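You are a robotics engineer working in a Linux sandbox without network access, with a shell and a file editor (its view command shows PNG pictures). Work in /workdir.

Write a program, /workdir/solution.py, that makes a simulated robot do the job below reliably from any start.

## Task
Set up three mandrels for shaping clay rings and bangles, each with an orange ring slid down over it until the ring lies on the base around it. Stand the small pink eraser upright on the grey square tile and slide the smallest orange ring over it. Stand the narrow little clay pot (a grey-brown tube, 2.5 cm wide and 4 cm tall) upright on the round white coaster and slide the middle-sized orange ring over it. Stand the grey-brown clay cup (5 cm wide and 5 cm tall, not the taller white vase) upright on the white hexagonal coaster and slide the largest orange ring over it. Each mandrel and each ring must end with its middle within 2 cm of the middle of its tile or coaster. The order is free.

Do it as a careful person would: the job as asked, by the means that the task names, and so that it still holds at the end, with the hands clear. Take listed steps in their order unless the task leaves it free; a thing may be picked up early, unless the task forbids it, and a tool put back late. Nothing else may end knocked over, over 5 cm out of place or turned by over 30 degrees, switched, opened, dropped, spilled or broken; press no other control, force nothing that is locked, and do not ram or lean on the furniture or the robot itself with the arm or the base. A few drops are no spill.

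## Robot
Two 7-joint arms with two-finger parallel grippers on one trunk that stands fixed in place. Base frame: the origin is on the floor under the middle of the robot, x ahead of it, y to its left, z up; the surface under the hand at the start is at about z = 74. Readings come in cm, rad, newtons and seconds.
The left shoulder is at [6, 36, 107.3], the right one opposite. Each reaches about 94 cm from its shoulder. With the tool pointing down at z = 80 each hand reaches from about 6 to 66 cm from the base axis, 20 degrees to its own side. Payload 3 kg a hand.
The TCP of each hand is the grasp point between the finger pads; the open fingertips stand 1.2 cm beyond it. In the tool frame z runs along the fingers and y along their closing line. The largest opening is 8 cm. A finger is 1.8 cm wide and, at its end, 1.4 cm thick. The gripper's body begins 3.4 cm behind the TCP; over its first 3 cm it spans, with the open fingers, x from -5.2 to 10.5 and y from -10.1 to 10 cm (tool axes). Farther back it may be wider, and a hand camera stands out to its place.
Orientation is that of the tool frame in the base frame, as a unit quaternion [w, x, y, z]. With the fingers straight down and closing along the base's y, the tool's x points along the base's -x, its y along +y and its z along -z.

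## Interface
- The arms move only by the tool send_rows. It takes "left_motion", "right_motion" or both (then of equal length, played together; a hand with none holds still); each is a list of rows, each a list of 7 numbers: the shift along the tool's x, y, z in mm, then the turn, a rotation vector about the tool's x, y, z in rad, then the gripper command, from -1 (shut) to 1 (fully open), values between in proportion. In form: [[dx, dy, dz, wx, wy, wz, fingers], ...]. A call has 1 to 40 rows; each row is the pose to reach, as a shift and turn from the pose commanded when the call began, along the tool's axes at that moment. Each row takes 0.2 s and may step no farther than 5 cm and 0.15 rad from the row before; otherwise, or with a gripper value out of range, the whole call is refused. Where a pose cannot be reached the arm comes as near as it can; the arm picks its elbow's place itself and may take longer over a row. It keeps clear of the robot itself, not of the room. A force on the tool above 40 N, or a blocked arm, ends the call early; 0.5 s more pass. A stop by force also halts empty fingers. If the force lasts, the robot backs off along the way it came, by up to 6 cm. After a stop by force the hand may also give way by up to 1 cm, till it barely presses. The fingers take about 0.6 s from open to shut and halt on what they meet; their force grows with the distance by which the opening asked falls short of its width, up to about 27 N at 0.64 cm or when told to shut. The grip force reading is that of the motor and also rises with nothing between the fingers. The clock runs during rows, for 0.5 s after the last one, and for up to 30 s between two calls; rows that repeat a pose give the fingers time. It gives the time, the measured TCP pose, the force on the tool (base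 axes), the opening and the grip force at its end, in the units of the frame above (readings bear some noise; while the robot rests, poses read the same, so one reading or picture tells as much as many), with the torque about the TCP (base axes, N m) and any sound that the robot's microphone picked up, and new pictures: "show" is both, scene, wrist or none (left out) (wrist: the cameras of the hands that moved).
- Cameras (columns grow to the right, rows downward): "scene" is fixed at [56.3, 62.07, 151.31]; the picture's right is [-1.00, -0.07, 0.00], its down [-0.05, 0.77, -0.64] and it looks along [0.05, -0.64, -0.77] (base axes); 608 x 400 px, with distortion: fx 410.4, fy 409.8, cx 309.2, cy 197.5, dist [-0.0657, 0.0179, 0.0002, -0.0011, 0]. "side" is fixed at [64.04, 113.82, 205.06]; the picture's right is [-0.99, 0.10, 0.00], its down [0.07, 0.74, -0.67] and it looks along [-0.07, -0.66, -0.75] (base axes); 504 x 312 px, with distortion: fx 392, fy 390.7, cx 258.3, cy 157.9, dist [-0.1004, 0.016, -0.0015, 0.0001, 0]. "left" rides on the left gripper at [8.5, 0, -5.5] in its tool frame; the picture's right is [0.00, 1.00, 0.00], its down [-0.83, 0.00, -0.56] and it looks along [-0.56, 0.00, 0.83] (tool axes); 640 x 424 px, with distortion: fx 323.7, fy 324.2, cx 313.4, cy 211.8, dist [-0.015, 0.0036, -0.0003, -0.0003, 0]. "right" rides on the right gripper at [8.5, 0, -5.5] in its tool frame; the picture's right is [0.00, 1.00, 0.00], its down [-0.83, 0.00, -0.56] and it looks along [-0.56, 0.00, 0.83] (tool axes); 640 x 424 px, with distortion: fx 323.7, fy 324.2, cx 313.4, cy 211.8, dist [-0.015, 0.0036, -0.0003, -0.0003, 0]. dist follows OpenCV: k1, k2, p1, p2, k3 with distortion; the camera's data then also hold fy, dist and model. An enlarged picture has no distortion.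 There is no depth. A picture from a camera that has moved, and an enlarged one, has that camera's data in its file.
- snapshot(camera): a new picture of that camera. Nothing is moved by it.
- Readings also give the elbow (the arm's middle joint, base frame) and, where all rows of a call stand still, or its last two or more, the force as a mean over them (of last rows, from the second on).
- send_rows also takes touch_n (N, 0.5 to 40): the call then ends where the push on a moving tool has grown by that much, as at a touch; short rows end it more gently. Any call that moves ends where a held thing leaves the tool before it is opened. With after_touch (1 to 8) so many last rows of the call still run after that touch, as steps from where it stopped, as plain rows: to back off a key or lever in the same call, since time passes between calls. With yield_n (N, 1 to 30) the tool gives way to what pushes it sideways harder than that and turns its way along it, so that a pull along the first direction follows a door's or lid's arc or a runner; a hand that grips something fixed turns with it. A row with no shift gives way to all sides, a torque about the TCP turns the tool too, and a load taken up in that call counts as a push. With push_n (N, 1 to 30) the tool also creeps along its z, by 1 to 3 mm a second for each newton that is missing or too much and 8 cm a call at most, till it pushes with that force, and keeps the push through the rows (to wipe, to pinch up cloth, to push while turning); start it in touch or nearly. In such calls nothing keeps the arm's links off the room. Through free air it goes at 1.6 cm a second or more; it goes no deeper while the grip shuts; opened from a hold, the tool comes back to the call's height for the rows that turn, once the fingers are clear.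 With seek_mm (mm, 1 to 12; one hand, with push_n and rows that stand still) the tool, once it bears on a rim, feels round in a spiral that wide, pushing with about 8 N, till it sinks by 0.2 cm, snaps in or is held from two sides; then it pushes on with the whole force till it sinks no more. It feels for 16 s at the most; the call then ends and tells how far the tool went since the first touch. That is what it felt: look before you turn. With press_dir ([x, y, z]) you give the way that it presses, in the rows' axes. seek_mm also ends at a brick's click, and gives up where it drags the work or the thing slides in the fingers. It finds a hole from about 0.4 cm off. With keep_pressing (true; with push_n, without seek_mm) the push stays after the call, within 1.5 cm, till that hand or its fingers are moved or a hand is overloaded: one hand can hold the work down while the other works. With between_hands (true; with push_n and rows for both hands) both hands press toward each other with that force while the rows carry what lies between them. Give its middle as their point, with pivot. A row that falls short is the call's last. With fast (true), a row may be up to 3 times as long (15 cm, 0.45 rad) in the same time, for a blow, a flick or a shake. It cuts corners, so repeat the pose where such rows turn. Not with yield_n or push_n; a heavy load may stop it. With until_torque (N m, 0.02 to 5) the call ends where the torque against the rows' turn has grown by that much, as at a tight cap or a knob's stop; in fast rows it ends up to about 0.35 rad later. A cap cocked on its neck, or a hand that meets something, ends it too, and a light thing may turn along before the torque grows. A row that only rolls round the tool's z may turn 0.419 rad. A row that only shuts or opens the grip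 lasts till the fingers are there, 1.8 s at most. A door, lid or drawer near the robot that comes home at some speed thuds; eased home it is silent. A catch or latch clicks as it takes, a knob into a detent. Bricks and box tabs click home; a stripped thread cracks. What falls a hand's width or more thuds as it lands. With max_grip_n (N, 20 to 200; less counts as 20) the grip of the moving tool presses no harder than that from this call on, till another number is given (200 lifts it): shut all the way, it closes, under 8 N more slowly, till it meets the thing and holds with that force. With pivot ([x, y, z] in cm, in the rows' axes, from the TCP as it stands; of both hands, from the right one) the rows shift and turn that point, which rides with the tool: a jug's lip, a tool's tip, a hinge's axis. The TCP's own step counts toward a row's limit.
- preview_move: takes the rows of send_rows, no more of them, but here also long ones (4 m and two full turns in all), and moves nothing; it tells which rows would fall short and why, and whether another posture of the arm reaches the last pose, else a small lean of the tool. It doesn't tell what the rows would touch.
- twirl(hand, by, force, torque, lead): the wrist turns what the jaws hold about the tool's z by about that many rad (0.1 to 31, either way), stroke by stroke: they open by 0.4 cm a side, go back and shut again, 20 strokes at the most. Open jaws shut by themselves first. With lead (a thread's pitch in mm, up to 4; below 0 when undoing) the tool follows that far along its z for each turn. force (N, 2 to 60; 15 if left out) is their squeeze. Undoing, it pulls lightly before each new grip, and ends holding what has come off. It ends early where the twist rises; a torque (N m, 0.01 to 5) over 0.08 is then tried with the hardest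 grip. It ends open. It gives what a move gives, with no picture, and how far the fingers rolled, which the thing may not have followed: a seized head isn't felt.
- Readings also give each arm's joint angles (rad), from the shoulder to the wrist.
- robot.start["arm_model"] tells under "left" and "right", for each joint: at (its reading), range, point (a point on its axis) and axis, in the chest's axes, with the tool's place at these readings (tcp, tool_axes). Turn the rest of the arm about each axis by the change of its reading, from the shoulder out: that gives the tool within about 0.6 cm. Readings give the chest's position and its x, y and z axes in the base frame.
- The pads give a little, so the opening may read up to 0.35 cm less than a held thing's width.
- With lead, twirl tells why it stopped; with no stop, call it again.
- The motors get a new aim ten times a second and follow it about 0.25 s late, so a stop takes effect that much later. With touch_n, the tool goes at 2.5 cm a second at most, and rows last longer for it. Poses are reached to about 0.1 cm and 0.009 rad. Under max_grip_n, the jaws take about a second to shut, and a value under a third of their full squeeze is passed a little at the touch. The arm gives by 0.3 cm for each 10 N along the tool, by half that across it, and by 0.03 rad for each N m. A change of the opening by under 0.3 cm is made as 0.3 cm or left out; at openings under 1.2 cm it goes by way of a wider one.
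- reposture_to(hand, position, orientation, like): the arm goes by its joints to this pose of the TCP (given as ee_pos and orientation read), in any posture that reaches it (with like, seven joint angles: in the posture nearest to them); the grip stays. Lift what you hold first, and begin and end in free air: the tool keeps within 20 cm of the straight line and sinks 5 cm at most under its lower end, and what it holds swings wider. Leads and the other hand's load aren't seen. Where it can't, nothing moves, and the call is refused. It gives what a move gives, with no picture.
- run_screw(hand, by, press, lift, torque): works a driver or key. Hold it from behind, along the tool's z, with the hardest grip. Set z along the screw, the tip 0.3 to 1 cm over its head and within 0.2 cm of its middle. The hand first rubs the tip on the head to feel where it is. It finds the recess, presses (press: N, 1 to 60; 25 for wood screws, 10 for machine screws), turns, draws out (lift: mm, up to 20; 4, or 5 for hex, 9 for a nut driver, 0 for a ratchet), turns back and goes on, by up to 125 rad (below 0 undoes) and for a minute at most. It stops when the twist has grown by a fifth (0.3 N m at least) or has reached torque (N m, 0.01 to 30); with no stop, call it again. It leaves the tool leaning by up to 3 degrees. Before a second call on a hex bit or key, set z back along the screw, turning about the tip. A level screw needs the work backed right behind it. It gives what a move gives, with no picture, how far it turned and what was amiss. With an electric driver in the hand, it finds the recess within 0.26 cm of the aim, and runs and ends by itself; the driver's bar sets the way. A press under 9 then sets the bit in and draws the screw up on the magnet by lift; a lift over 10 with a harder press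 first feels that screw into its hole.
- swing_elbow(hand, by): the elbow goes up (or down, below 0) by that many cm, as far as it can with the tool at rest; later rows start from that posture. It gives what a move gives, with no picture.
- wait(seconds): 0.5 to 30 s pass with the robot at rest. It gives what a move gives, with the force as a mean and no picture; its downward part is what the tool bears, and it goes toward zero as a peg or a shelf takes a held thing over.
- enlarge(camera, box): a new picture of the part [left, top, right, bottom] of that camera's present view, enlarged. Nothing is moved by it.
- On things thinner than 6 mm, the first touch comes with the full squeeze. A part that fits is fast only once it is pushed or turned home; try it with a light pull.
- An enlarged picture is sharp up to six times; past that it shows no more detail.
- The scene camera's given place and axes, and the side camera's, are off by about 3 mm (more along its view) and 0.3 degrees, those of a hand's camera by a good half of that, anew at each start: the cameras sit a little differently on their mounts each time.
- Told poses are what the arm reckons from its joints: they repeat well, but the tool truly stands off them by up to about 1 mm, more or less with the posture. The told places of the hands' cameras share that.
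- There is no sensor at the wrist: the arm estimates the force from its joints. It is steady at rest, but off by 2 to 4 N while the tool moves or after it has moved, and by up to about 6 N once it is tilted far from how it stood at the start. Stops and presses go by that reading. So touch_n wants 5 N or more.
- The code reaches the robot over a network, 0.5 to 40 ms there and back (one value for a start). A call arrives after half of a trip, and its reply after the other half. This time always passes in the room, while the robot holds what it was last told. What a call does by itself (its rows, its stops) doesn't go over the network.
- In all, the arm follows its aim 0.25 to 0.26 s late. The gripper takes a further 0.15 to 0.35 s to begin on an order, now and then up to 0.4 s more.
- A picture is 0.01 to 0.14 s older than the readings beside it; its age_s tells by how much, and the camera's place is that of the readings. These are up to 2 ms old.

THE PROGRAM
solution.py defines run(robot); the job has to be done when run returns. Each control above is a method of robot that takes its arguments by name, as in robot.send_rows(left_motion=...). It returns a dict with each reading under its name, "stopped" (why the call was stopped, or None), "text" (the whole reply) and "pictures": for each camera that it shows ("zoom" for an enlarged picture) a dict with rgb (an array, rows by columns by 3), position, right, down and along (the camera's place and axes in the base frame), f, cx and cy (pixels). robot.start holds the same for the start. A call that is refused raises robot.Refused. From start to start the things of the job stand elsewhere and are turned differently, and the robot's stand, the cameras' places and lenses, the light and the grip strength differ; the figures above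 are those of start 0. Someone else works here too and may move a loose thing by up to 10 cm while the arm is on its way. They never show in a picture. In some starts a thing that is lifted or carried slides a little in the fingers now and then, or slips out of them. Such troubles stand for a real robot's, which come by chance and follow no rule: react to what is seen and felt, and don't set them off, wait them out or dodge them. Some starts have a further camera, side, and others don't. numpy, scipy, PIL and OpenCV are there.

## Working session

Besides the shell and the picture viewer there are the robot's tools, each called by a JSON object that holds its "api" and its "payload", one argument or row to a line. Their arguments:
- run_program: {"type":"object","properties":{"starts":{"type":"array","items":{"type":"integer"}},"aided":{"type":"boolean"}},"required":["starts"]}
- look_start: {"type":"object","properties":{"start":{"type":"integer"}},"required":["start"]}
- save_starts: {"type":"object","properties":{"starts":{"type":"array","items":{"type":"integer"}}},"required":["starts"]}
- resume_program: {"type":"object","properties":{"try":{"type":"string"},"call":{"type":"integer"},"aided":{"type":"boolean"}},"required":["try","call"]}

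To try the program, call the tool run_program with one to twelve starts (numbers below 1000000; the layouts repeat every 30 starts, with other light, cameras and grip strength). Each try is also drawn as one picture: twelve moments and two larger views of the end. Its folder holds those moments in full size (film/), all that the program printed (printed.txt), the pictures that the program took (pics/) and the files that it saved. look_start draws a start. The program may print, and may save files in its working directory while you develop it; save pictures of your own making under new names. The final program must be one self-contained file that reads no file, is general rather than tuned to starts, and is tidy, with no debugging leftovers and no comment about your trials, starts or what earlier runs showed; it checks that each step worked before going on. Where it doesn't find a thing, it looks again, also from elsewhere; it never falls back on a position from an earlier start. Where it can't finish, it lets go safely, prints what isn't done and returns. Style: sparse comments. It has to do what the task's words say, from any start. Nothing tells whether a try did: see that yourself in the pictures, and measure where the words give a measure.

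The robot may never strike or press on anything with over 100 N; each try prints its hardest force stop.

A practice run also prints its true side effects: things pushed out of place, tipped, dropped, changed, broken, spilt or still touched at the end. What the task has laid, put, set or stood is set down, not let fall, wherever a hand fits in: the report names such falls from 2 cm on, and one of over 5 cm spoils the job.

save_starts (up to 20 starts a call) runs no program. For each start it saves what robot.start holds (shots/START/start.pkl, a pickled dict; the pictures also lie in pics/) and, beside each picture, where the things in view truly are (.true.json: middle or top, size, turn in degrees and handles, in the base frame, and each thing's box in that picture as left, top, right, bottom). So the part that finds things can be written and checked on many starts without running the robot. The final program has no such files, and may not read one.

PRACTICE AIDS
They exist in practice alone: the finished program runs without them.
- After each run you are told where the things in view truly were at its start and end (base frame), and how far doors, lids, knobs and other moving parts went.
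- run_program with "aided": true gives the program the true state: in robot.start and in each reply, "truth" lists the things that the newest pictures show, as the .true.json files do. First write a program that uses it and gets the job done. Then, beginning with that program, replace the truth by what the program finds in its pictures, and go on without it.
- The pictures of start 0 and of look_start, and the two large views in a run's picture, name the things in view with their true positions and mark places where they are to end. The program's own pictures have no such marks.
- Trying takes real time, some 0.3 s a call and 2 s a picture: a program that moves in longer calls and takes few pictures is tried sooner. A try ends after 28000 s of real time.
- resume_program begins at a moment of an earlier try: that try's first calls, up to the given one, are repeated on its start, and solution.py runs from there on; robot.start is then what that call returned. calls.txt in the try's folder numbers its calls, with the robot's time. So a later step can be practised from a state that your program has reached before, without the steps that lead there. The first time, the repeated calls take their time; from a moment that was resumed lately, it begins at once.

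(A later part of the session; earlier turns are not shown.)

```bash
cd /workdir; cat dev/src/bb_find.py dev/src/c_room.py
```

```text
ANY, RED, LIGHT = range(3)
BLURS = (0.16, 0.08, 0.04)


def climb(worth, start, cover, floor):
    """The cross-entropy method: moves a cloud of trials uphill, and keeps it at least so wide."""
    random = np.random.default_rng(0)
    for _ in range(3):
        trials = random.multivariate_normal(start, cover, 300)
        best = trials[np.argsort(worth(trials))[-20:]]
        start, cover = best.mean(0), 2 * np.cov(best.T)
    return start, cover + np.diag(np.square(floor))


def edge_points(corners, project, cue, count, sign=1):
    """Evenly spread points on the outline of some corners, with the weights for a cue that grows or falls inward."""
    hull = cv2.convexHull(project(corners).astype(np.float32), returnPoints=False)[:, 0]
    loop = corners[np.append(hull, hull[0])]
    steps = np.diff(project(loop) @ [1, 1j])
    along = np.append(0, abs(steps).cumsum())
    marks = (np.arange(count) + 0.5) * along[-1] / count
    outward = -1j * np.exp(1j * np.angle(steps[np.searchsorted(along, marks) - 1]))
    weights = outward ** 2 if cue == ANY else -sign * outward
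    points = np.column_stack([np.interp(marks, along, values) for values in loop.T])
    return points, np.column_stack([weights.real, weights.imag]), cue


def edges(thing, eye, project, cue):
    """The outline of a thing, and its mouth or its bright rim."""
    kind = thing.kind
    yield edge_points(np.vstack([thing.circle(*step) for step in kind.profile]), project, cue, 48)
    if thing.name in BASES:
        yield edge_points(thing.circle(kind.radius + 0.04, 0.52), project, LIGHT, 48)
    elif kind.bore and unit(eye - thing.centre - thing.axis * kind.height / 2) @ thing.axis > 0.15:
        yield edge_points(thing.circle(kind.bore, kind.height), project, ANY if thing.name in RINGS else LIGHT, 32, -1)


class Outline:
    """The edges that a thing should show in a view, less what is out of the picture or hidden."""

    def __init__(self, thing, view, others):
        self.thing, self.view = thing, view
        self.screens = [other for other in others + view.screens
                        if other.name not in (thing.name, *BASES) and other.distance(thing.centre) < 16]
        self.edges = list(edges(thing, view.eye, view.project, RED if thing.name in RINGS else ANY))
        self.parts, self.count = [], 0
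        for points, weights, cue in self.edges:
            shown = self.shown(points)
            if shown.any():
                self.parts.append((points[shown] - thing.centre, weights[shown], cue))
                self.count += shown.sum()

    def shown(self, points):
        shown = self.view.sample(self.view.free, points[None])[0] > 0
        rays = points[:, None] + unit(self.view.eye - points)[:, None] * np.geomspace(0.3, 16, 70)[:, None]
        for screen in self.screens:
            shown &= screen.distance(rays).min(1) > 0.1
        return shown

    def match(self, centres, turns, blur):
        """Summed edge evidence for the thing moved to each centre and turned by each matrix."""
        cues = self.view.cues(self.thing.centre, blur)
        return sum((self.view.sample(cues[cue], centres[:, None] + points @ np.swapaxes(turns, 1, 2)) * weights).sum((1, 2))
                   for points, weights, cue in self.parts)

    def tints(self):
        inward = 0.7 if self.thing.name in MANDRELS else 1 - 0.2 / self.thing.kind.radius
        points = self.thing.centre + inward * (self.edges[0][0] - self.thing.centre)
        return self.view.sample(self.view.log, points[None])[0][self.shown(points)] @ TINT - self.view.wood


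def outlines(thing, views, others):
    ahead = [view for view in views if unit(thing.centre - view.eye) @ view.matrix[2] > 0.6]
    return [outline for outline in (Outline(thing, view, others) for view in ahead) if outline.count >= 10]


def fit(guess, views, others, spread, hinge, stiffness):
    """Moves and turns a thing to where its outlines match best, from a coarse scale to a fine one."""
    thing, move, cover = guess, np.zeros(4), np.diag(np.square(spread))

    def worth(trials):
        centres, turns = guess.centre + trials[:, :3], turning((trials[:, 3:] - move[3]) * hinge)
        match = sum(outline.match(centres, turns, blur) for outline in seen)
        return match / sum(outline.count for outline in seen) - trials ** 2 @ stiffness

    for blur in BLURS:
        seen = outlines(thing, views, others)
        if seen:
            move, cover = climb(worth, move, cover, np.minimum(spread, [blur / 2] * 3 + [blur / 4]))
            thing = Thing(guess.name, guess.centre + move[:3], turning(move[3] * hinge) @ guess.axes)
    return thing


def likeness(thing, views, others):
    """How well edges and colour match in the views that show most of it; about 1 where the thing truly is."""
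    seen = outlines(thing, views, others)
    if not seen:
        return 0.0
    counts = np.array([outline.count for outline in seen])
    matches = np.array([outline.match(thing.centre[None], np.eye(3)[None], BLURS[-1])[0] for outline in seen])
    better = np.nonzero(matches >= np.median(matches))[0]
    tints = np.vstack([seen[index].tints() for index in better])
    miss = np.linalg.norm(np.median(tints, 0) - thing.kind.tint) if len(tints) else 0.2
    return matches[better].sum() / (counts[better].sum() + 3) / thing.kind.contrast - 3 * max(miss - 0.07, 0)


class Chart:
    """Edge cues of several views laid over each other on level planes, to propose where things are."""
    CELL = 0.15

    def __init__(self, views, middle, reach):
        self.views, self.corner, self.shape = views, np.subtract(middle[:2], reach), np.full(2, 2) * reach // self.CELL
        self.planes = {}

    def plane(self, z):
        if z not in self.planes:
            cues, seen = 0.0, np.float32(0.5)
            for view in self.views:
                log, free = (view.from_above(image, z, self.corner, self.shape, self.CELL) for image in (view.log, view.free))
                free = cv2.erode(free, np.ones((5, 5)))
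                cues, seen = cues + edge_cues(log, free, 1.0), seen + free
            self.planes[z] = cues / (np.linalg.norm(cues, axis=-1) + 0.1 * seen)[..., None]
        return self.planes[z]

    def match(self, thing):
        cues = self.plane(round(thing.centre[2] + thing.upright * (thing.kind.height / 2 - 0.2 * (not thing.kind.bore) * thing.kind.height), 1))
        total, count = 0.0, 0
        for points, weights, cue in edges(thing, 300 * UP, lambda points: points[:, 1::-1], RED if thing.kind.tint[0] > 0.15 else ANY):
            kernels = np.zeros((2, 71, 71), np.float32)
            np.add.at(kernels, (slice(None), *np.rint(points[:, :2].T / self.CELL + 35).astype(int)), weights.T)
            for part, kernel in enumerate(kernels):
                total = total + cv2.filter2D(cues[cue][..., part], -1, kernel, borderType=cv2.BORDER_CONSTANT)
            count += len(points)
        return total / count

    def proposals(self, shapes):
        """The likeliest places for any of these things, which are given at the origin."""
        matches = np.array([self.match(thing) for thing in shapes])
        best = matches.max(0)
        peaks = np.argwhere((best == ndimage.maximum_filter(best, 11)) & (best > 0.3))
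        for x, y in sorted(peaks, key=lambda peak: -best[tuple(peak)])[:8]:
            thing = shapes[matches[:, x, y].argmax()]
            yield replace(thing, centre=thing.centre + np.append(self.corner + self.CELL * np.array([x, y]), 0))


def floor_at(spot, others):
    tops = [base.top for base in others if base.name in BASES and np.linalg.norm(base.centre[:2] - spot[:2]) < 3.3]
    return max(tops, default=TABLE)


def rested(thing, others):
    floor = TABLE if thing.name in BASES else floor_at(thing.centre, others)
    return replace(thing, centre=thing.centre + (floor - thing.foot) * UP)


def guesses(name, chart, others):
    """A few places where a thing may stand, and a few where it may lie either way round."""
    corners = KINDS[name].corners
    groups = [[standing(name, (0, 0), TABLE, turn) for turn in (np.arange(0, 2 * np.pi / corners, 0.13) if corners else [0])]]
    if name not in BASES:
        groups += [[standing(name, (0, 0), TABLE + KINDS['tile'].height)],
                   [lying(name, (0, 0), TABLE, turn) for turn in np.radians(range(0, 180, 12))]]
    for shapes in groups:
        found = [rested(thing, others) for thing in chart.proposals(shapes)]
        for thing in sorted(found, key=lambda thing: -likeness(thing, chart.views, others))[:3]:
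            yield thing
            if not thing.upright:
                yield replace(thing, axes=turning(np.pi * UP) @ thing.axes)


def find(name, chart, others, known=None):
    """The best match for a thing if it is good enough. Less is asked at the place where it is known to be."""
    excluding = (Carton.name, *(BASES if name in BASES else RINGS if name in RINGS else RINGS + MANDRELS))
    rivals = [other for other in others if other.name in excluding]
    found = []
    for guess in [known] * bool(known) + list(guesses(name, chart, others)):
        hold, bar, start = (0.35, 0.33, 0.15) if guess is known else (0.03, 0.75, -0.1 * (not guess.upright))
        turn = 0.06 * (guess.kind.corners > 0 or not guess.upright)
        thing = fit(rested(guess, others), chart.views, others, [0.3, 0.3, 0.1, turn], UP, (hold, hold, 1, 3 * hold))
        worth = likeness(thing, chart.views, others)
        if worth > bar and all(other.distance(thing.centre) > thing.kind.radius / 2 for other in rivals):
            found.append((worth + start, rested(thing, others)))
    return max(found, key=lambda pair: pair[0])[1] if found else None


def measure_load(load, view, others, origin, axes):
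    """The load in the tool frame, which may have slid down or turned in the fingers."""
    guess = load.carried(origin, axes)
    thing = fit(guess, [view], others, [0.25, 0.25, 0.4, 0.08], axes[:, 1], (0.7, 0.7, 0.1, 1.5))
    better = likeness(thing, [view], others) > likeness(guess, [view], others) + (0.03 if load.name in RINGS else 0.2)
    return thing.relative(origin, axes) if better else load


def pad_shift(view, origin, axes, width):
    """How far a hand camera sits from its told place, by the dark finger pads in its view."""
    pads = [origin + grid((-0.95, 0.82), side * (width / 2 + np.array([0, 0.92])), (-0.42, 1.08)) @ axes.T for side in (-1, 1)]
    parts = [edge_points(corners, view.project, LIGHT, 60, -1) for corners in pads]
    shift, cover = np.zeros(3), 0.04 * np.eye(3)
    for blur in BLURS:
        cue = view.cues(origin, blur)[LIGHT]
        shift, cover = climb(lambda trials: sum((view.sample(cue, points - trials[:, None]) * weights).sum((1, 2))
                                                for points, weights, _ in parts), shift, cover, [blur / 2] * 3)
    return shift
class Carton:
    """The open cardboard box. Its flaps overhang the bench, and are given a wide berth on their outer sides."""
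    name = 'carton'
    SIZE = np.array([12.1, 6.8, 12.4])
    FLAP = 6.75
    FLAPS = (((0, 1, 0), 78), ((0, -1, 0), 26), ((-1, 0, 0), 22), ((1, 0, 0), 48))

    def __init__(self, x, y, turn):
        origin, turned = np.array([x, y, TABLE]), turning(turn * UP)
        self.slabs, self.points = [(origin + self.SIZE * UP / 2, turned, self.SIZE * [1, 1, 0.5])], []
        for out, angle in self.FLAPS:
            out, across, angle = np.array(out), np.cross(out, UP), np.radians(angle)
            along = out * np.sin(angle) + UP * np.cos(angle)
            middle = origin + turned @ (out * (self.SIZE - 0.15) + UP * (self.SIZE[2] - 0.3 * abs(out[0])) + along * self.FLAP / 2)
            axes = turned @ np.column_stack([along, across, np.cross(along, across)])
            half = np.array([self.FLAP / 2, abs(across) @ self.SIZE - 0.15, 1.1])
            self.slabs.append((middle + 0.7 * axes[:, 2], axes, half))
            self.points.extend(middle + grid(np.linspace(-0.9, 0.9, 4), np.linspace(-0.95, 0.95, 8), [0]) * half @ axes.T)

    def distance(self, points):
        return np.min([np.linalg.norm(np.maximum(abs((points - middle) @ axes) - half, 0), axis=-1)
                       for middle, axes, half in self.slabs], 0)

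    def hide_in(self, view):
        for middle, axes, half in self.slabs:
            view.hide(middle + grid(*[(-1, 1)] * 3) * half @ axes.T)


def find_carton(points):
    """Matches the flaps to the high stereo points."""
    corner, cell, shape = np.array([20, -70, TABLE + 8]), 0.5, (160, 280, 28)
    cells = np.rint((points - corner) / cell).astype(int)
    solid = np.zeros(shape, bool)
    solid[tuple(cells[((cells >= 0) & (cells < shape)).all(1)].T)] = True
    near = np.exp(-(ndimage.distance_transform_edt(~solid) * cell / 0.8) ** 2).astype(np.float32)
    model, best, place = np.array(Carton(0, 0, 0).points), 0.0, None
    for turn in np.radians(range(0, 360, 4)):
        offsets = np.rint((model @ turning(-turn * UP) - corner * UP) / cell).astype(int)
        match = sum(np.roll(near[..., z], (-x, -y), (0, 1)) for x, y, z in offsets) / len(offsets)
        if match.max() > best:
            best, place = match.max(), np.append(corner[:2] + cell * np.argwhere(match == match.max())[0], turn)

    def worth(trials):
        flaps = model @ turning(-trials[:, 2:] * UP) + (trials * [1, 1, 0])[:, None]
        return ndimage.map_coordinates(near, ((flaps - corner) / cell).T, order=1).sum(0)

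    return Carton(*climb(worth, place, np.diag([0.1, 0.1, 0.001]), [0] * 3)[0]) if best > 0.4 else None


class Room:
    """Distance fields to the clutter, the wall and the things of the job."""
    CELL = 0.5
    SHAPE = (128, 256, 60)

    def __init__(self, edge, stereo, points, carton, things):
        self.edge = edge
        self.corner = np.array([edge - 56, -64, TABLE])
        self.cells = self.corner + self.CELL * np.moveaxis(np.indices(self.SHAPE, np.float32), 0, -1)
        agree, through = stereo.votes(points)
        sure = (points[:, 2] < TABLE + 7) | (agree > 2 + through)
        points = points[sure & (points[:, 0] > edge - BENCH_DEPTH) & (points[:, 0] < edge - 1.5)]
        if carton:
            points = points[carton.distance(points) > np.where(points[:, 2] > TABLE + 7, 3.0, 0.5)]
        count = np.zeros(self.SHAPE, np.float32)
        np.add.at(count, self.index(points), 1)
        density = ndimage.uniform_filter(count, 3)
        # Low clutter is the median height of a column; tall things may overhang what is seen under them.
        above = ndimage.uniform_filter(count[..., 9::-1].cumsum(-1)[..., ::-1], (3, 3, 1))
        low = (above > 0.5 * above[..., :1]) & (above > 3)
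        self.flat = low[..., 0] & ~low[..., 1]
        low[..., :2] = low[..., 2:3]
        tall = (count > 0) & (density > 0.5)
        tall[..., :8] = False
        solid = np.maximum.accumulate(tall[..., ::-1], -1)[..., ::-1]
        hidden = solid & ~tall
        agree, through = stereo.votes(self.cells[hidden])
        solid[hidden] = through < 2 + agree
        solid[..., :4] = solid[..., 4:5]
        solid = ndimage.binary_opening(solid, np.ones((2, 2, 2)))
        solid[..., :10] |= low
        solid |= tall
        for thing in things:
            near = self.around(thing, 14)
            solid[near] &= thing.distance(self.cells[near]) > 1.3
        self.clutter = (ndimage.distance_transform_edt(~solid) * self.CELL).astype(np.float32)
        if carton:
            self.clutter = np.minimum(self.clutter, carton.distance(self.cells), dtype=np.float32)
        self.field = self.clutter

    def index(self, points):
        cells = np.rint((points - self.corner) / self.CELL).astype(np.int32)
        return tuple(np.clip(cells[..., axis], 0, size - 1) for axis, size in enumerate(self.SHAPE))

    def around(self, thing, cells):
        return tuple(slice(max(middle - cells, 0), middle + cells) for middle in self.index(thing.centre))

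    def furnish(self, things):
        self.field = self.clutter.copy()
        for thing in things:
            near = self.around(thing, 26)
            lenience = 0.6 if thing.name in BASES else 0.0
            self.field[near] = np.minimum(self.field[near], thing.distance(self.cells[near]) + lenience)

    def gap(self, points):
        cells = np.moveaxis((points - self.corner) / self.CELL, -1, 0)
        gap = ndimage.map_coordinates(self.field, cells, order=1, mode='nearest')
        return np.minimum(gap, self.to_wall(points))

    def to_wall(self, points):
        return self.edge + WALL_GAP - 0.3 - points[..., 0]

    def floor(self, reach):
        """For each column, the height from which up all is at least this far from anything."""
        blocked = self.field < reach
        top = self.SHAPE[2] - blocked[..., ::-1].argmax(-1)
        return TABLE + np.maximum(blocked.any(-1) * top * self.CELL, reach)
```

```bash
cd /workdir; cat dev/src/d_arm.py dev/src/e_plan.py
```

```text
# The left hand as spheres (x, y, z, radius) in the tool frame; the right one is its mirror image.
LEFT_HAND = np.vstack([
    grid((-1.3, 0, 1.3), np.linspace(-9.6, 9.6, 15), [-3.9], [0.5]),
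    grid([0], np.linspace(-7.9, 7.9, 11), (-5.6, -7.3, -8.8), [2.2]),
    grid((-1, 1), (-1, 1), [-9.8], [2.2]),
    grid((-4.7, -3.5), (-1, 1), (-4.8, -6.3, -7.8), [0.5]),
    [(x, y, z, 0.5) for x, z in ((9.5, -5.3), (10.2, -6.5), (9, -7.4), (8.1, -6.1)) for y in (-0.8, 0.8)],
    [(x, 0, z, 0.5) for x, z in ((3.6, -9), (5, -8.3), (6.5, -7.5))],
    [(3.9 * np.cos(angle), 3.9 * np.sin(angle), -11.5, 0.5) for angle in np.radians(range(0, 360, 24))],
    grid((-1.3, 1.3), (4.5, 6.6), [-13], [2.2]),
    [(0, y, z, 0.5) for y, z in ((-5, -11.9), (-6.5, -11.9), (-8, -11.9), (-9.5, -11.1), (-9.7, -9.6))],
    grid([0], [0], (-14, -17, -20, -23, -26), [4.4]),
])
HAND_SHAPE = {hand: LEFT_HAND * [1, side, 1, 1] for hand, side in SIDE.items()}
WRIST_RADIUS = 6.0


def fingers(width, load=None):
    outline = ((0.3, 0.9), (1.1, 0.9), (0.3, 0.2), (1.1, 0.2), (1.3, -0.5), (1.8, -1.3), (2.3, -2.1), (2.3, -3.0))
    points = [[x, side * (width / 2 + y), z] for x in (-0.6, 0.6) for side in (-1, 1) for y, z in outline]
    if load:
        for level in (0.3, load.kind.height - 0.3):
            points.extend(load.circle(load.kind.radius - 0.3, level, 10))
    return np.column_stack([points, np.full(len(points), 0.3)])


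def upright_tilt(axis):
    """The hand's tilt at which an axis given in the tool frame points straight up."""
    return np.degrees(np.arctan2(axis[..., 0], -axis[..., 2]))


class Arm:
    """Predicts the joints along hand paths, by the least joint motion as the controller does."""

    def __init__(self, model, origin, axes):
        self.zero, self.limits = np.array(model['at']), np.array(model['range'])
        self.pivots = origin + np.array(model['point']) @ axes
        self.hinges = unit(np.array(model['axis']) @ axes)
        self.tcp = origin + np.array(model['tcp']) @ axes
        self.tool = (np.array(model['tool_axes']) @ axes).T

    def forward(self, joints):
        turn, shift, pivots, hinges = np.tile(np.eye(3), (len(joints), 1, 1)), 0.0, [], []
        for pivot, hinge, angle in zip(self.pivots, self.hinges, (joints - self.zero).T):
            pivots.append(turn @ pivot + shift)
            hinges.append(turn @ hinge)
            turn = turn @ Rotation.from_rotvec(angle[:, None] * hinge).as_matrix()
            shift = pivots[-1] - turn @ pivot
        return turn @ self.tcp + shift, turn @ self.tool, np.stack(pivots, 1), np.stack(hinges, 1)

    def facing(self, spots):
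        """Joints and poses with the elbow on top, the fingers down and the arm turned toward each spot."""
        offsets = spots[:, :2] - self.pivots[0, :2]
        joints = np.outer(np.arctan2(offsets[:, 1], offsets[:, 0]), [-1, 0, 0, 0, 0, 0, -1]) + [0, -0.1, 0, 2.1, 0, np.pi - 2, 0]
        return joints, np.pad(self.forward(joints)[0], ((0, 0), (0, 2)))

    def reach(self, paths):
        """Strain and wrist places along paths that are approached in that posture."""
        joints, poses = self.facing(paths[:, 0])
        strain, wrists = self.follow(joints, np.concatenate([between(poses, paths[:, 0], 16), paths], 1))
        return strain[:, 16:], wrists[:, 16:]

    def step(self, joints, places, axes, freedom):
        place, tool, pivots, hinges = self.forward(joints)
        error = np.hstack([(places - place) / 30, np.cross(tool, axes, axis=1).sum(2) / 2])
        motion = np.concatenate([np.cross(hinges, place[:, None] - pivots) / 30, hinges], 2) * np.array(freedom)[:, None]
        change = motion @ np.linalg.solve(np.swapaxes(motion, 1, 2) @ motion + 1e-3 * np.eye(6), error[..., None])
        return joints + np.clip(change[..., 0], -0.5, 0.5)

    def untwisted(self, joints):
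        """Joints with the upper arm turned back as far as a straight joint move keeps the hand in its place."""
        place, axes = self.forward(joints[None])[:2]
        best = joints
        for _ in range(12):
            turned = self.step(best + joints[2] / 12 * np.array([[1, 0, -1, 0, 0, 0, 0]]), place, axes, [1, 1, 0, 1, 1, 1, 1])
            if np.linalg.norm(self.forward((joints + turned) / 2)[0] - place) > 0.5:
                break
            best = turned[0]
        return best

    def follow(self, joints, paths):
        """Strain, and the places of wrist and lower forearm, at each pose of each path."""
        track = [joints + np.zeros((len(paths), 1))]
        for poses in np.swapaxes(paths, 0, 1):
            track.append(self.step(track[-1], poses[:, :3], tool_axes(poses), [1, 1, 0.3, 1, 1, 1, 1]))
        joints = np.stack(track[1:], 1)
        place, _, pivots, _ = (part.reshape(paths.shape[:2] + part.shape[1:]) for part in self.forward(joints.reshape(-1, 7)))
        slack = np.minimum(joints - self.limits[:, 0], self.limits[:, 1] - joints)
        slack[..., 3] = np.minimum(slack[..., 3], (joints[..., 3] - 0.6) / 1.5)
        miss = np.linalg.norm(place - paths[..., :3], axis=-1)
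        strain = 20 * np.exp(np.minimum(-slack / 0.1, 4)).sum(-1) + 20 * np.maximum(miss - 2, 0)
        return strain, pivots[:, :, 4:5] + np.array([[0], [0.25]]) * (pivots[:, :, 3:4] - pivots[:, :, 4:5])


@dataclass
class Shot:
    hand: str
    picture: dict
    origin: np.ndarray
    axes: np.ndarray
    width: float


class Body:
    """The robot's arms, grippers and hand cameras."""

    def __init__(self, robot):
        self.robot, self.state = robot, dict(robot.start)
        chest = np.array(self.state['chest position']), np.array(self.state['chest axes'])
        self.arms = {hand: Arm(self.state['arm_model'][hand], *chest) for hand in HANDS}
        self.yaw = dict.fromkeys(HANDS, 0.0)
        self.asked = dict.fromkeys(HANDS, 8.0)
        self.wood = dict.fromkeys(HANDS, np.zeros(3))
        self.mount = {hand: (self.state['pictures'][hand]['position'] - self.tool(hand)[0]) @ self.tool(hand)[1] for hand in HANDS}

    def tool(self, hand):
        turn = Rotation.from_quat(np.roll(self.state[hand + '_orientation'], -1))
        return np.array(self.state[hand + '_ee_pos']), turn.as_matrix()

    def pose(self, hand):
        origin, axes = self.tool(hand)
        yaw = np.degrees(np.arctan2(-axes[0, 1], axes[1, 1]))
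        return np.array([*origin, self.yaw[hand] + (yaw - self.yaw[hand] + 180) % 360 - 180, upright_tilt(axes[2])])

    def joints(self, hand):
        return np.array(self.state[hand + '_joint angles'])

    def width(self, hand):
        return self.state[hand + '_width']

    def rows(self, hand, poses):
        origin, axes = self.tool(hand)
        turns = Rotation.from_matrix(axes.T @ tool_axes(poses)).as_rotvec()
        return np.column_stack([(poses[:, :3] - origin) @ axes * 10, turns, np.full(len(poses), self.asked[hand] / 4 - 1)]).tolist()

    def send(self, paths, **guard):
        try:
            reply = self.robot.send_rows(**{hand + '_motion': self.rows(hand, poses) for hand, poses in paths.items()}, **guard)
        except self.robot.Refused as refusal:
            raise Trouble(f'a move was refused: {refusal}') from refusal
        self.state.update(reply)
        for hand, poses in paths.items():
            self.yaw[hand] = poses[np.linalg.norm(tool_axes(poses) - self.tool(hand)[1], axis=(1, 2)).argmin(), 3]
        return reply['stopped']

    def move(self, paths, speed=3.5, free=False, **guard):
        """Follows a list of poses with each hand named, resting at sharp corners. False if it is stopped."""
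        paths = {hand: np.vstack([self.pose(hand), path]) for hand, path in paths.items()}
        steps = np.array([np.diff(path, axis=0) for path in paths.values()])
        lengths = np.linalg.norm(steps[..., :3], axis=-1)
        times = np.maximum(lengths / speed, np.linalg.norm(steps[..., 3:], axis=-1) / 7).max(0) + 1e-3
        bends = (unit(steps[:, 1:, :3]) * unit(steps[:, :-1, :3])).sum(-1)
        rests = np.append(1.5 * ((bends < 0.6) & (lengths[:, :-1] > 0.8)).any(0), 1.0) + 1e-3
        clock = np.append(0, np.column_stack([times, rests]).cumsum())
        ticks = np.linspace(0, clock[-1], int(clock[-1]) + 2)[1:]
        for part in np.array_split(ticks, len(ticks) // (7 if free else 25) + 1):
            rows = {hand: np.column_stack([np.interp(part, clock, np.repeat(values, 2)[1:]) for values in path.T])
                    for hand, path in paths.items()}
            if self.send(rows, **guard):
                return False
            if any(np.linalg.norm(self.pose(hand)[:3] - poses[-1, :3]) > 0.8 for hand, poses in rows.items()):
                raise Trouble('an arm fell short')
            for hand in paths:
                if free and abs(self.joints(hand)[2]) > 0.4:
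                    self.untwist(hand)
        return True

    def untwist(self, hand):
        """Takes out the twist that the upper arm gathers on its way, with the hand staying where it is."""
        like = self.arms[hand].untwisted(self.joints(hand))
        with contextlib.suppress(self.robot.Refused):
            self.state.update(self.robot.reposture_to(hand=hand, position=list(self.state[hand + '_ee_pos']),
                                                      orientation=list(self.state[hand + '_orientation']), like=like.tolist()))

    def grip(self, hand, width):
        self.asked[hand] = width
        self.send({hand: np.tile(self.pose(hand), (3, 1))})

    def shoot(self, hand, picture=None):
        return Shot(hand, picture or self.robot.snapshot(camera=hand)['pictures'][hand], *self.tool(hand), self.width(hand))

    def view(self, shot):
        view = View(shot.picture, shot.origin + shot.axes @ self.mount[shot.hand], self.wood[shot.hand])
        view.hide_fingers(shot.origin, shot.axes, shot.width)
        return view

    def calibrate(self, shots):
        """Learns a camera's colour cast and true place from pictures of the bench made with open jaws."""
        last, images = shots[-1], np.array([shot.picture['rgb'] for shot in shots])
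        self.wood[last.hand] = np.median(np.log(images[:, :300:5, ::5] + 10.0) @ TINT, (0, 1, 2))
        mean = View({**last.picture, 'rgb': images.mean(0).astype(np.uint8)}, last.origin + last.axes @ self.mount[last.hand], 0)
        self.mount[last.hand] += pad_shift(mean, last.origin, last.axes, last.width) @ last.axes
@dataclass
class Route:
    """The way out from a grasp or a set-down: low, lifted, moved aside, and high enough to look."""
    hand: str
    poses: np.ndarray
    cost: float

    def moved(self, shift):
        return replace(self, poses=shifted(self.poses, shift))


@dataclass
class Goal:
    """Where a thing is to go: round a mandrel, off the middle of a base, or to a spot on the bench."""
    base: str = None
    mandrel: str = None
    spot: np.ndarray = field(default_factory=lambda: np.zeros(2))

    def point(self, things):
        if not self.base:
            return np.append(self.spot, TABLE)
        return np.append(things[self.mandrel or self.base].centre[:2] + self.spot, things[self.base].top)


def opening(thing):
    return min(2 * thing.kind.radius + 1.7, 8.0)


def grip_point(thing):
    if abs(thing.axis[2]) < 0.5:
        return thing.centre + thing.axis * (thing.kind.height / 2 - 1.1)
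    return thing.centre + UP * (thing.rise - thing.kind.grip_depth)


def held(name, tilt):
    """An upright thing in the tool frame, as it is gripped at this tilt."""
    thing, axes = standing(name, (0, 0)), tool_axes(np.array([0, 0, 0, 0, tilt], float))
    return thing.relative(grip_point(thing) - axes @ PAD, axes)


def cheapest(routes):
    return min(routes, key=lambda route: route.cost)


class Planner:
    TILTS = (-34, -30, -24, -17, -9, 0, 12, 24, 34)
    STEEP_TILTS = (-38, -31, -25, 0, 44, 50, 56)

    def __init__(self, room, body, things, failed):
        self.room, self.body, self.things, self.failed = room, body, things, failed

    def clear_of(self, *left_out):
        self.room.furnish(thing for name, thing in self.things.items() if name not in left_out)

    @staticmethod
    def yaws(hand):
        return -SIDE[hand] * np.arange(-90.0, 225, 10)

    def distrust(self, hand, poses):
        """A cost for poses like those at which something went wrong."""
        return sum(15 * np.exp(-(((poses - pose) / [4, 4, 6, 30, 20]) ** 2).sum(-1)) for other, pose in self.failed if other == hand)

    def routes(self, hand, lows, load, lift, look):
        """The safest route for each low pose, with the load given in the tool frame."""
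        away = camera_side(lows[:, 3]) * np.where(lows[:, 4:] > 0, -1, 1)
        aside = np.array([0.0, 3, 5.5])[:, None, None]
        shifts = [0 * aside * UP, (0 * aside + lift) * UP, lift * UP + aside * (away + 0.35 * UP), (lift + look) * UP + aside * away]
        low, lifted, moved, high = (shifted(lows, shift) for shift in shifts)
        samples = np.concatenate([between(low, lifted, 2 + int(lift)), between(lifted, moved, 4)[..., 1:, :],
                                  between(moved, shifted(moved, 12 * UP), 7)[..., 1:, :]], -2)
        costs = 0.2 * aside[..., 0] + 0.6 * (lows[:, 4] / 20) ** 2
        for spheres, weight, scale in ((fingers(opening(load), load), 12, 0.3), (HAND_SHAPE[hand], 20, 0.45)):
            gaps = self.room.gap(to_base(samples, spheres[:, :3])) - spheres[:, 3]
            costs = costs + weight * np.exp(np.minimum(-gaps.min((-1, -2)) / scale, 6)) + (gaps < 0).sum((-1, -2))
        spheres = np.vstack([fingers(opening(load)), HAND_SHAPE[hand]])
        over_table = (to_base(lows, spheres[:, :3])[..., 2] - spheres[:, 3]).min(-1) - TABLE
        costs = costs + 10 * np.exp(np.minimum(-over_table / 0.15, 5))
        best = costs.argmin(0), np.arange(len(lows))
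        poses = np.stack([low[best], lifted[best], moved[best], high[best]], 1)
        strain, wrists = self.body.arms[hand].reach(np.concatenate([shifted(poses[:, 3:], [[[0, 0, 12], [0, 0, 6]]]), poses[:, [3, 2, 1, 0, 0]]], 1))
        gaps = self.room.gap(wrists).min((1, 2)) - WRIST_RADIUS
        across = np.maximum(-SIDE[hand] * lows[:, 1] - 8, 0)
        costs = costs[best] + strain.max(1) + 30 * np.exp(-gaps / 0.7) + (across / 8) ** 2
        costs += abs(lows[:, 3] + 40 * SIDE[hand]) / 300 + self.distrust(hand, lows)
        return [Route(hand, *pair) for pair in zip(poses, costs)]

    def grasps(self, hand, thing):
        self.clear_of(thing.name)
        yaws, tilts = self.yaws(hand), self.TILTS if thing.upright else self.STEEP_TILTS
        if abs(thing.axis[2]) < 0.5:
            yaws = np.degrees(np.arctan2(thing.axis[1], thing.axis[0])) + np.arange(-360, 361, 180)
            yaws = yaws[abs(yaws + 65 * SIDE[hand]) < 165]
        routes = []
        for tilt in tilts:
            lows = grid([0], [0], [0], yaws, [tilt])
            lows = shifted(lows, grip_point(thing) - tool_axes(lows) @ PAD)
            spheres = fingers(opening(thing))
            lowest = (to_base(lows[0], spheres[:, :3])[:, 2] - spheres[:, 3]).min()
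            lows[:, 2] += max(thing.foot + 0.3 - lowest, 0)
            load = thing.relative(lows[0, :3], tool_axes(lows[0]))
            routes.append(cheapest(self.routes(hand, lows, load, 0.5, 6.5)))
        return routes

    def low_poses(self, load, goal, yaws, tilt):
        """Poses that set the load down at the goal, and how far it must fall for the hand to miss the mandrel."""
        lows = grid([0], [0], [0], yaws, [tilt])
        axes = tool_axes(lows)
        lows = shifted(lows, goal.point(self.things) + load.carried(0, axes[0]).rise * UP - axes @ load.centre)
        fall, spheres = 0.0, to_base(lows[0], LEFT_HAND[:, :3])
        while goal.mandrel and (self.things[goal.mandrel].distance(spheres + fall * UP) - LEFT_HAND[:, 3]).min() < 0.3:
            fall += 0.1
        return shifted(lows, fall * UP), fall

    def set_downs(self, hand, load, goal, tilt):
        self.clear_of(load.name, goal.base, goal.mandrel)
        lows, fall = self.low_poses(load, goal, self.yaws(hand), tilt)
        lift, look = (KINDS[goal.mandrel].height + 0.6 - fall, 3.0) if goal.mandrel else (1.0, 3.5)
        lean = abs(tilt - upright_tilt(load.axis))
        extra = 2 * fall ** 2 + (lean / (3 if goal.mandrel else 6)) ** 2
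        return [replace(route, cost=route.cost + extra) for route in self.routes(hand, lows, load, lift, look)]

    def best_set_down(self, hand, load, goal):
        exact = upright_tilt(load.axis)
        tilts = np.unique(np.clip(exact + np.array([-8, -4, 0, 4, 8]), -42, 62))
        return cheapest(route for tilt in tilts for route in self.set_downs(hand, load, goal, tilt))

    def transfer(self, thing, goal):
        """The grasp from which the thing is brought to the goal most safely, and the cost of both ends."""
        best = None, np.inf
        for hand in HANDS:
            for grasp in sorted(self.grasps(hand, thing), key=lambda route: route.cost):
                if grasp.cost < best[1]:
                    load = thing.relative(grasp.poses[0, :3], tool_axes(grasp.poses[0]))
                    tilt = np.clip(upright_tilt(load.axis), -38, 58)
                    cost = grasp.cost + cheapest(self.set_downs(hand, load, goal, tilt)).cost
                    if cost < best[1]:
                        best = grasp, cost
        return best

    def mandrel_goal(self, base, mandrel, ring):
        """Off the middle of the base where that leaves the hand more room to bring the ring."""
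        slack = {'tile': 1.1, 'round': 1.0, 'hex': 0.4}[base]
        goals, costs = [], []
        for spot in np.vstack([[0, 0], slack * camera_side(np.arange(0.0, 360, 45))[:, :2]]):
            goals.append(Goal(base, spot=spot))
            point = goals[-1].point(self.things)
            after = Planner(self.room, self.body, {**self.things, mandrel: standing(mandrel, point, point[2])}, self.failed)
            costs.append(min(cheapest(after.set_downs(hand, held(ring, tilt), Goal(base, mandrel), tilt)).cost
                             for hand in HANDS for tilt in (-30, -17, 0, 24)) + spot @ spot)
            if costs[0] < 2.5:
                break
        return goals[np.argmin(costs)]

    def free_spot(self, name):
        """A bare, roomy place on the bench that both hands reach."""
        self.clear_of(name)
        spots = self.room.cells[:, :, 2]
        space = np.minimum(self.room.field[:, :, 2], ndimage.distance_transform_edt(self.room.flat) * self.room.CELL + 1.5)
        worth = (np.minimum(space - KINDS[name].radius, 3) + 0.3 * np.minimum(self.room.field[:, :, 16], 14)
                 - np.linalg.norm(spots[..., :2] - [min(self.room.edge - 22, 52), 0], axis=-1) ** 2 / 200)
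        return Goal(spot=spots.reshape(-1, 3)[worth.argmax(), :2])

    def outlook(self, hands, spot, offset, load):
        """The hand and the pose from which a camera best looks down on a spot."""
        self.room.furnish([])
        options = []
        for hand in hands:
            poses = shifted(grid((0, -6), [0], TABLE + np.array([11, 16, 23]), self.yaws(hand)[::3], (0, 22)), np.append(spot[:2] + offset, 0))
            spheres = np.vstack([fingers(8.0, load), HAND_SHAPE[hand]])
            strain, wrists = self.body.arms[hand].reach(poses[:, None])
            gaps = np.minimum((self.room.gap(to_base(poses, spheres[:, :3])) - spheres[:, 3]).min(1),
                              self.room.gap(wrists[:, -1]).min(1) - WRIST_RADIUS)
            eyes = to_base(poses, self.body.mount[hand][None])[:, 0]
            sight = self.room.gap(between(np.append(spot[:2], TABLE + 3), eyes, 30)).min(1)
            slant = np.linalg.norm(eyes[:, :2] - spot[:2] - offset, axis=1) / (eyes[:, 2] - TABLE)
            costs = (np.exp(np.minimum(5 - 2 * gaps, 8)) + 10 * np.exp(-sight) + strain[:, -1] + 3 * slant + 0.3 * poses[:, 2]
                     + abs(poses - self.body.pose(hand)) @ [0.05, 0.05, 0, 0.015, 0] + self.distrust(hand, poses)
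                     + (max(-SIDE[hand] * spot[1] - 8, 0) / 8) ** 2)
            options.append((costs.min(), hand, poses[costs.argmin()]))
        return min(options, key=lambda option: option[0])[1:]

    def way(self, hand, goal, width, load):
        """A path from where the hand is, round or over all that is in the way, and low when it carries."""
        self.clear_of()
        start = self.body.pose(hand)
        turns = grid(self.room.edge - np.array([8, 16, 26, 36]), range(-30, 41, 10), (0, 0.5, 1))
        vias = start + np.append(turns[:, 2], 0.5)[:, None] * (goal - start)
        vias[:-1, :2], vias[:, 2] = turns[:, :2], max(start[2], goal[2])
        paths = np.concatenate([between(start, vias, 24), between(vias, goal, 24)[:, 1:]], 1)
        spheres = np.vstack([fingers(width, load), HAND_SHAPE[hand]])
        wrists = self.body.arms[hand].follow(self.body.joints(hand), paths)[1]
        points = np.concatenate([to_base(paths, spheres[:, :3]), wrists], 2)
        radii = np.append(spheres[:, 3], [WRIST_RADIUS] * 2)
        back = np.maximum(radii + 1 - self.room.to_wall(points), 0).max(-1)
        paths[..., 0] -= back
        points[..., 0] -= back[..., None]
        short = np.full(back.shape, -np.inf)
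        for radius in np.unique(radii):
            some = points[:, :, radii == radius]
            floor = np.maximum(self.room.floor(radius + 1.5), TABLE + radius + 2.4)
            short = np.maximum(short, (floor[self.room.index(some)[:2]] - some[..., 2]).max(-1))
        need = paths[..., 2] + (short if load else np.maximum(short + 1.5, 0))
        need[:, [0, -1]] = np.maximum(need[:, [0, -1]], [start[2], goal[2]])
        steps = np.linalg.norm(np.diff(paths, axis=1, prepend=paths[:, :1]) * [1, 1, 0, 0.15, 0.2], axis=-1)
        along = steps.cumsum(1)
        paths[..., 2] = (need[:, None] - 0.8 * np.maximum(abs(along[:, None] - along[..., None]) - 2, 0)).max(-1)
        strain = self.body.arms[hand].follow(self.body.joints(hand), paths)[0]
        costs = (steps * (1 + (paths[..., 2] - TABLE) * (0.3 if load else 0.02))).sum(1) + abs(np.diff(paths[..., 2])).sum(1)
        path = paths[(costs + 3 * strain.mean(1) + 4 * strain.max(1)).argmin()]
        return np.vstack([shifted(start, (path[0, 2] - start[2]) * UP), path, shifted(goal, (path[-1, 2] - goal[2]) * UP), goal])
```

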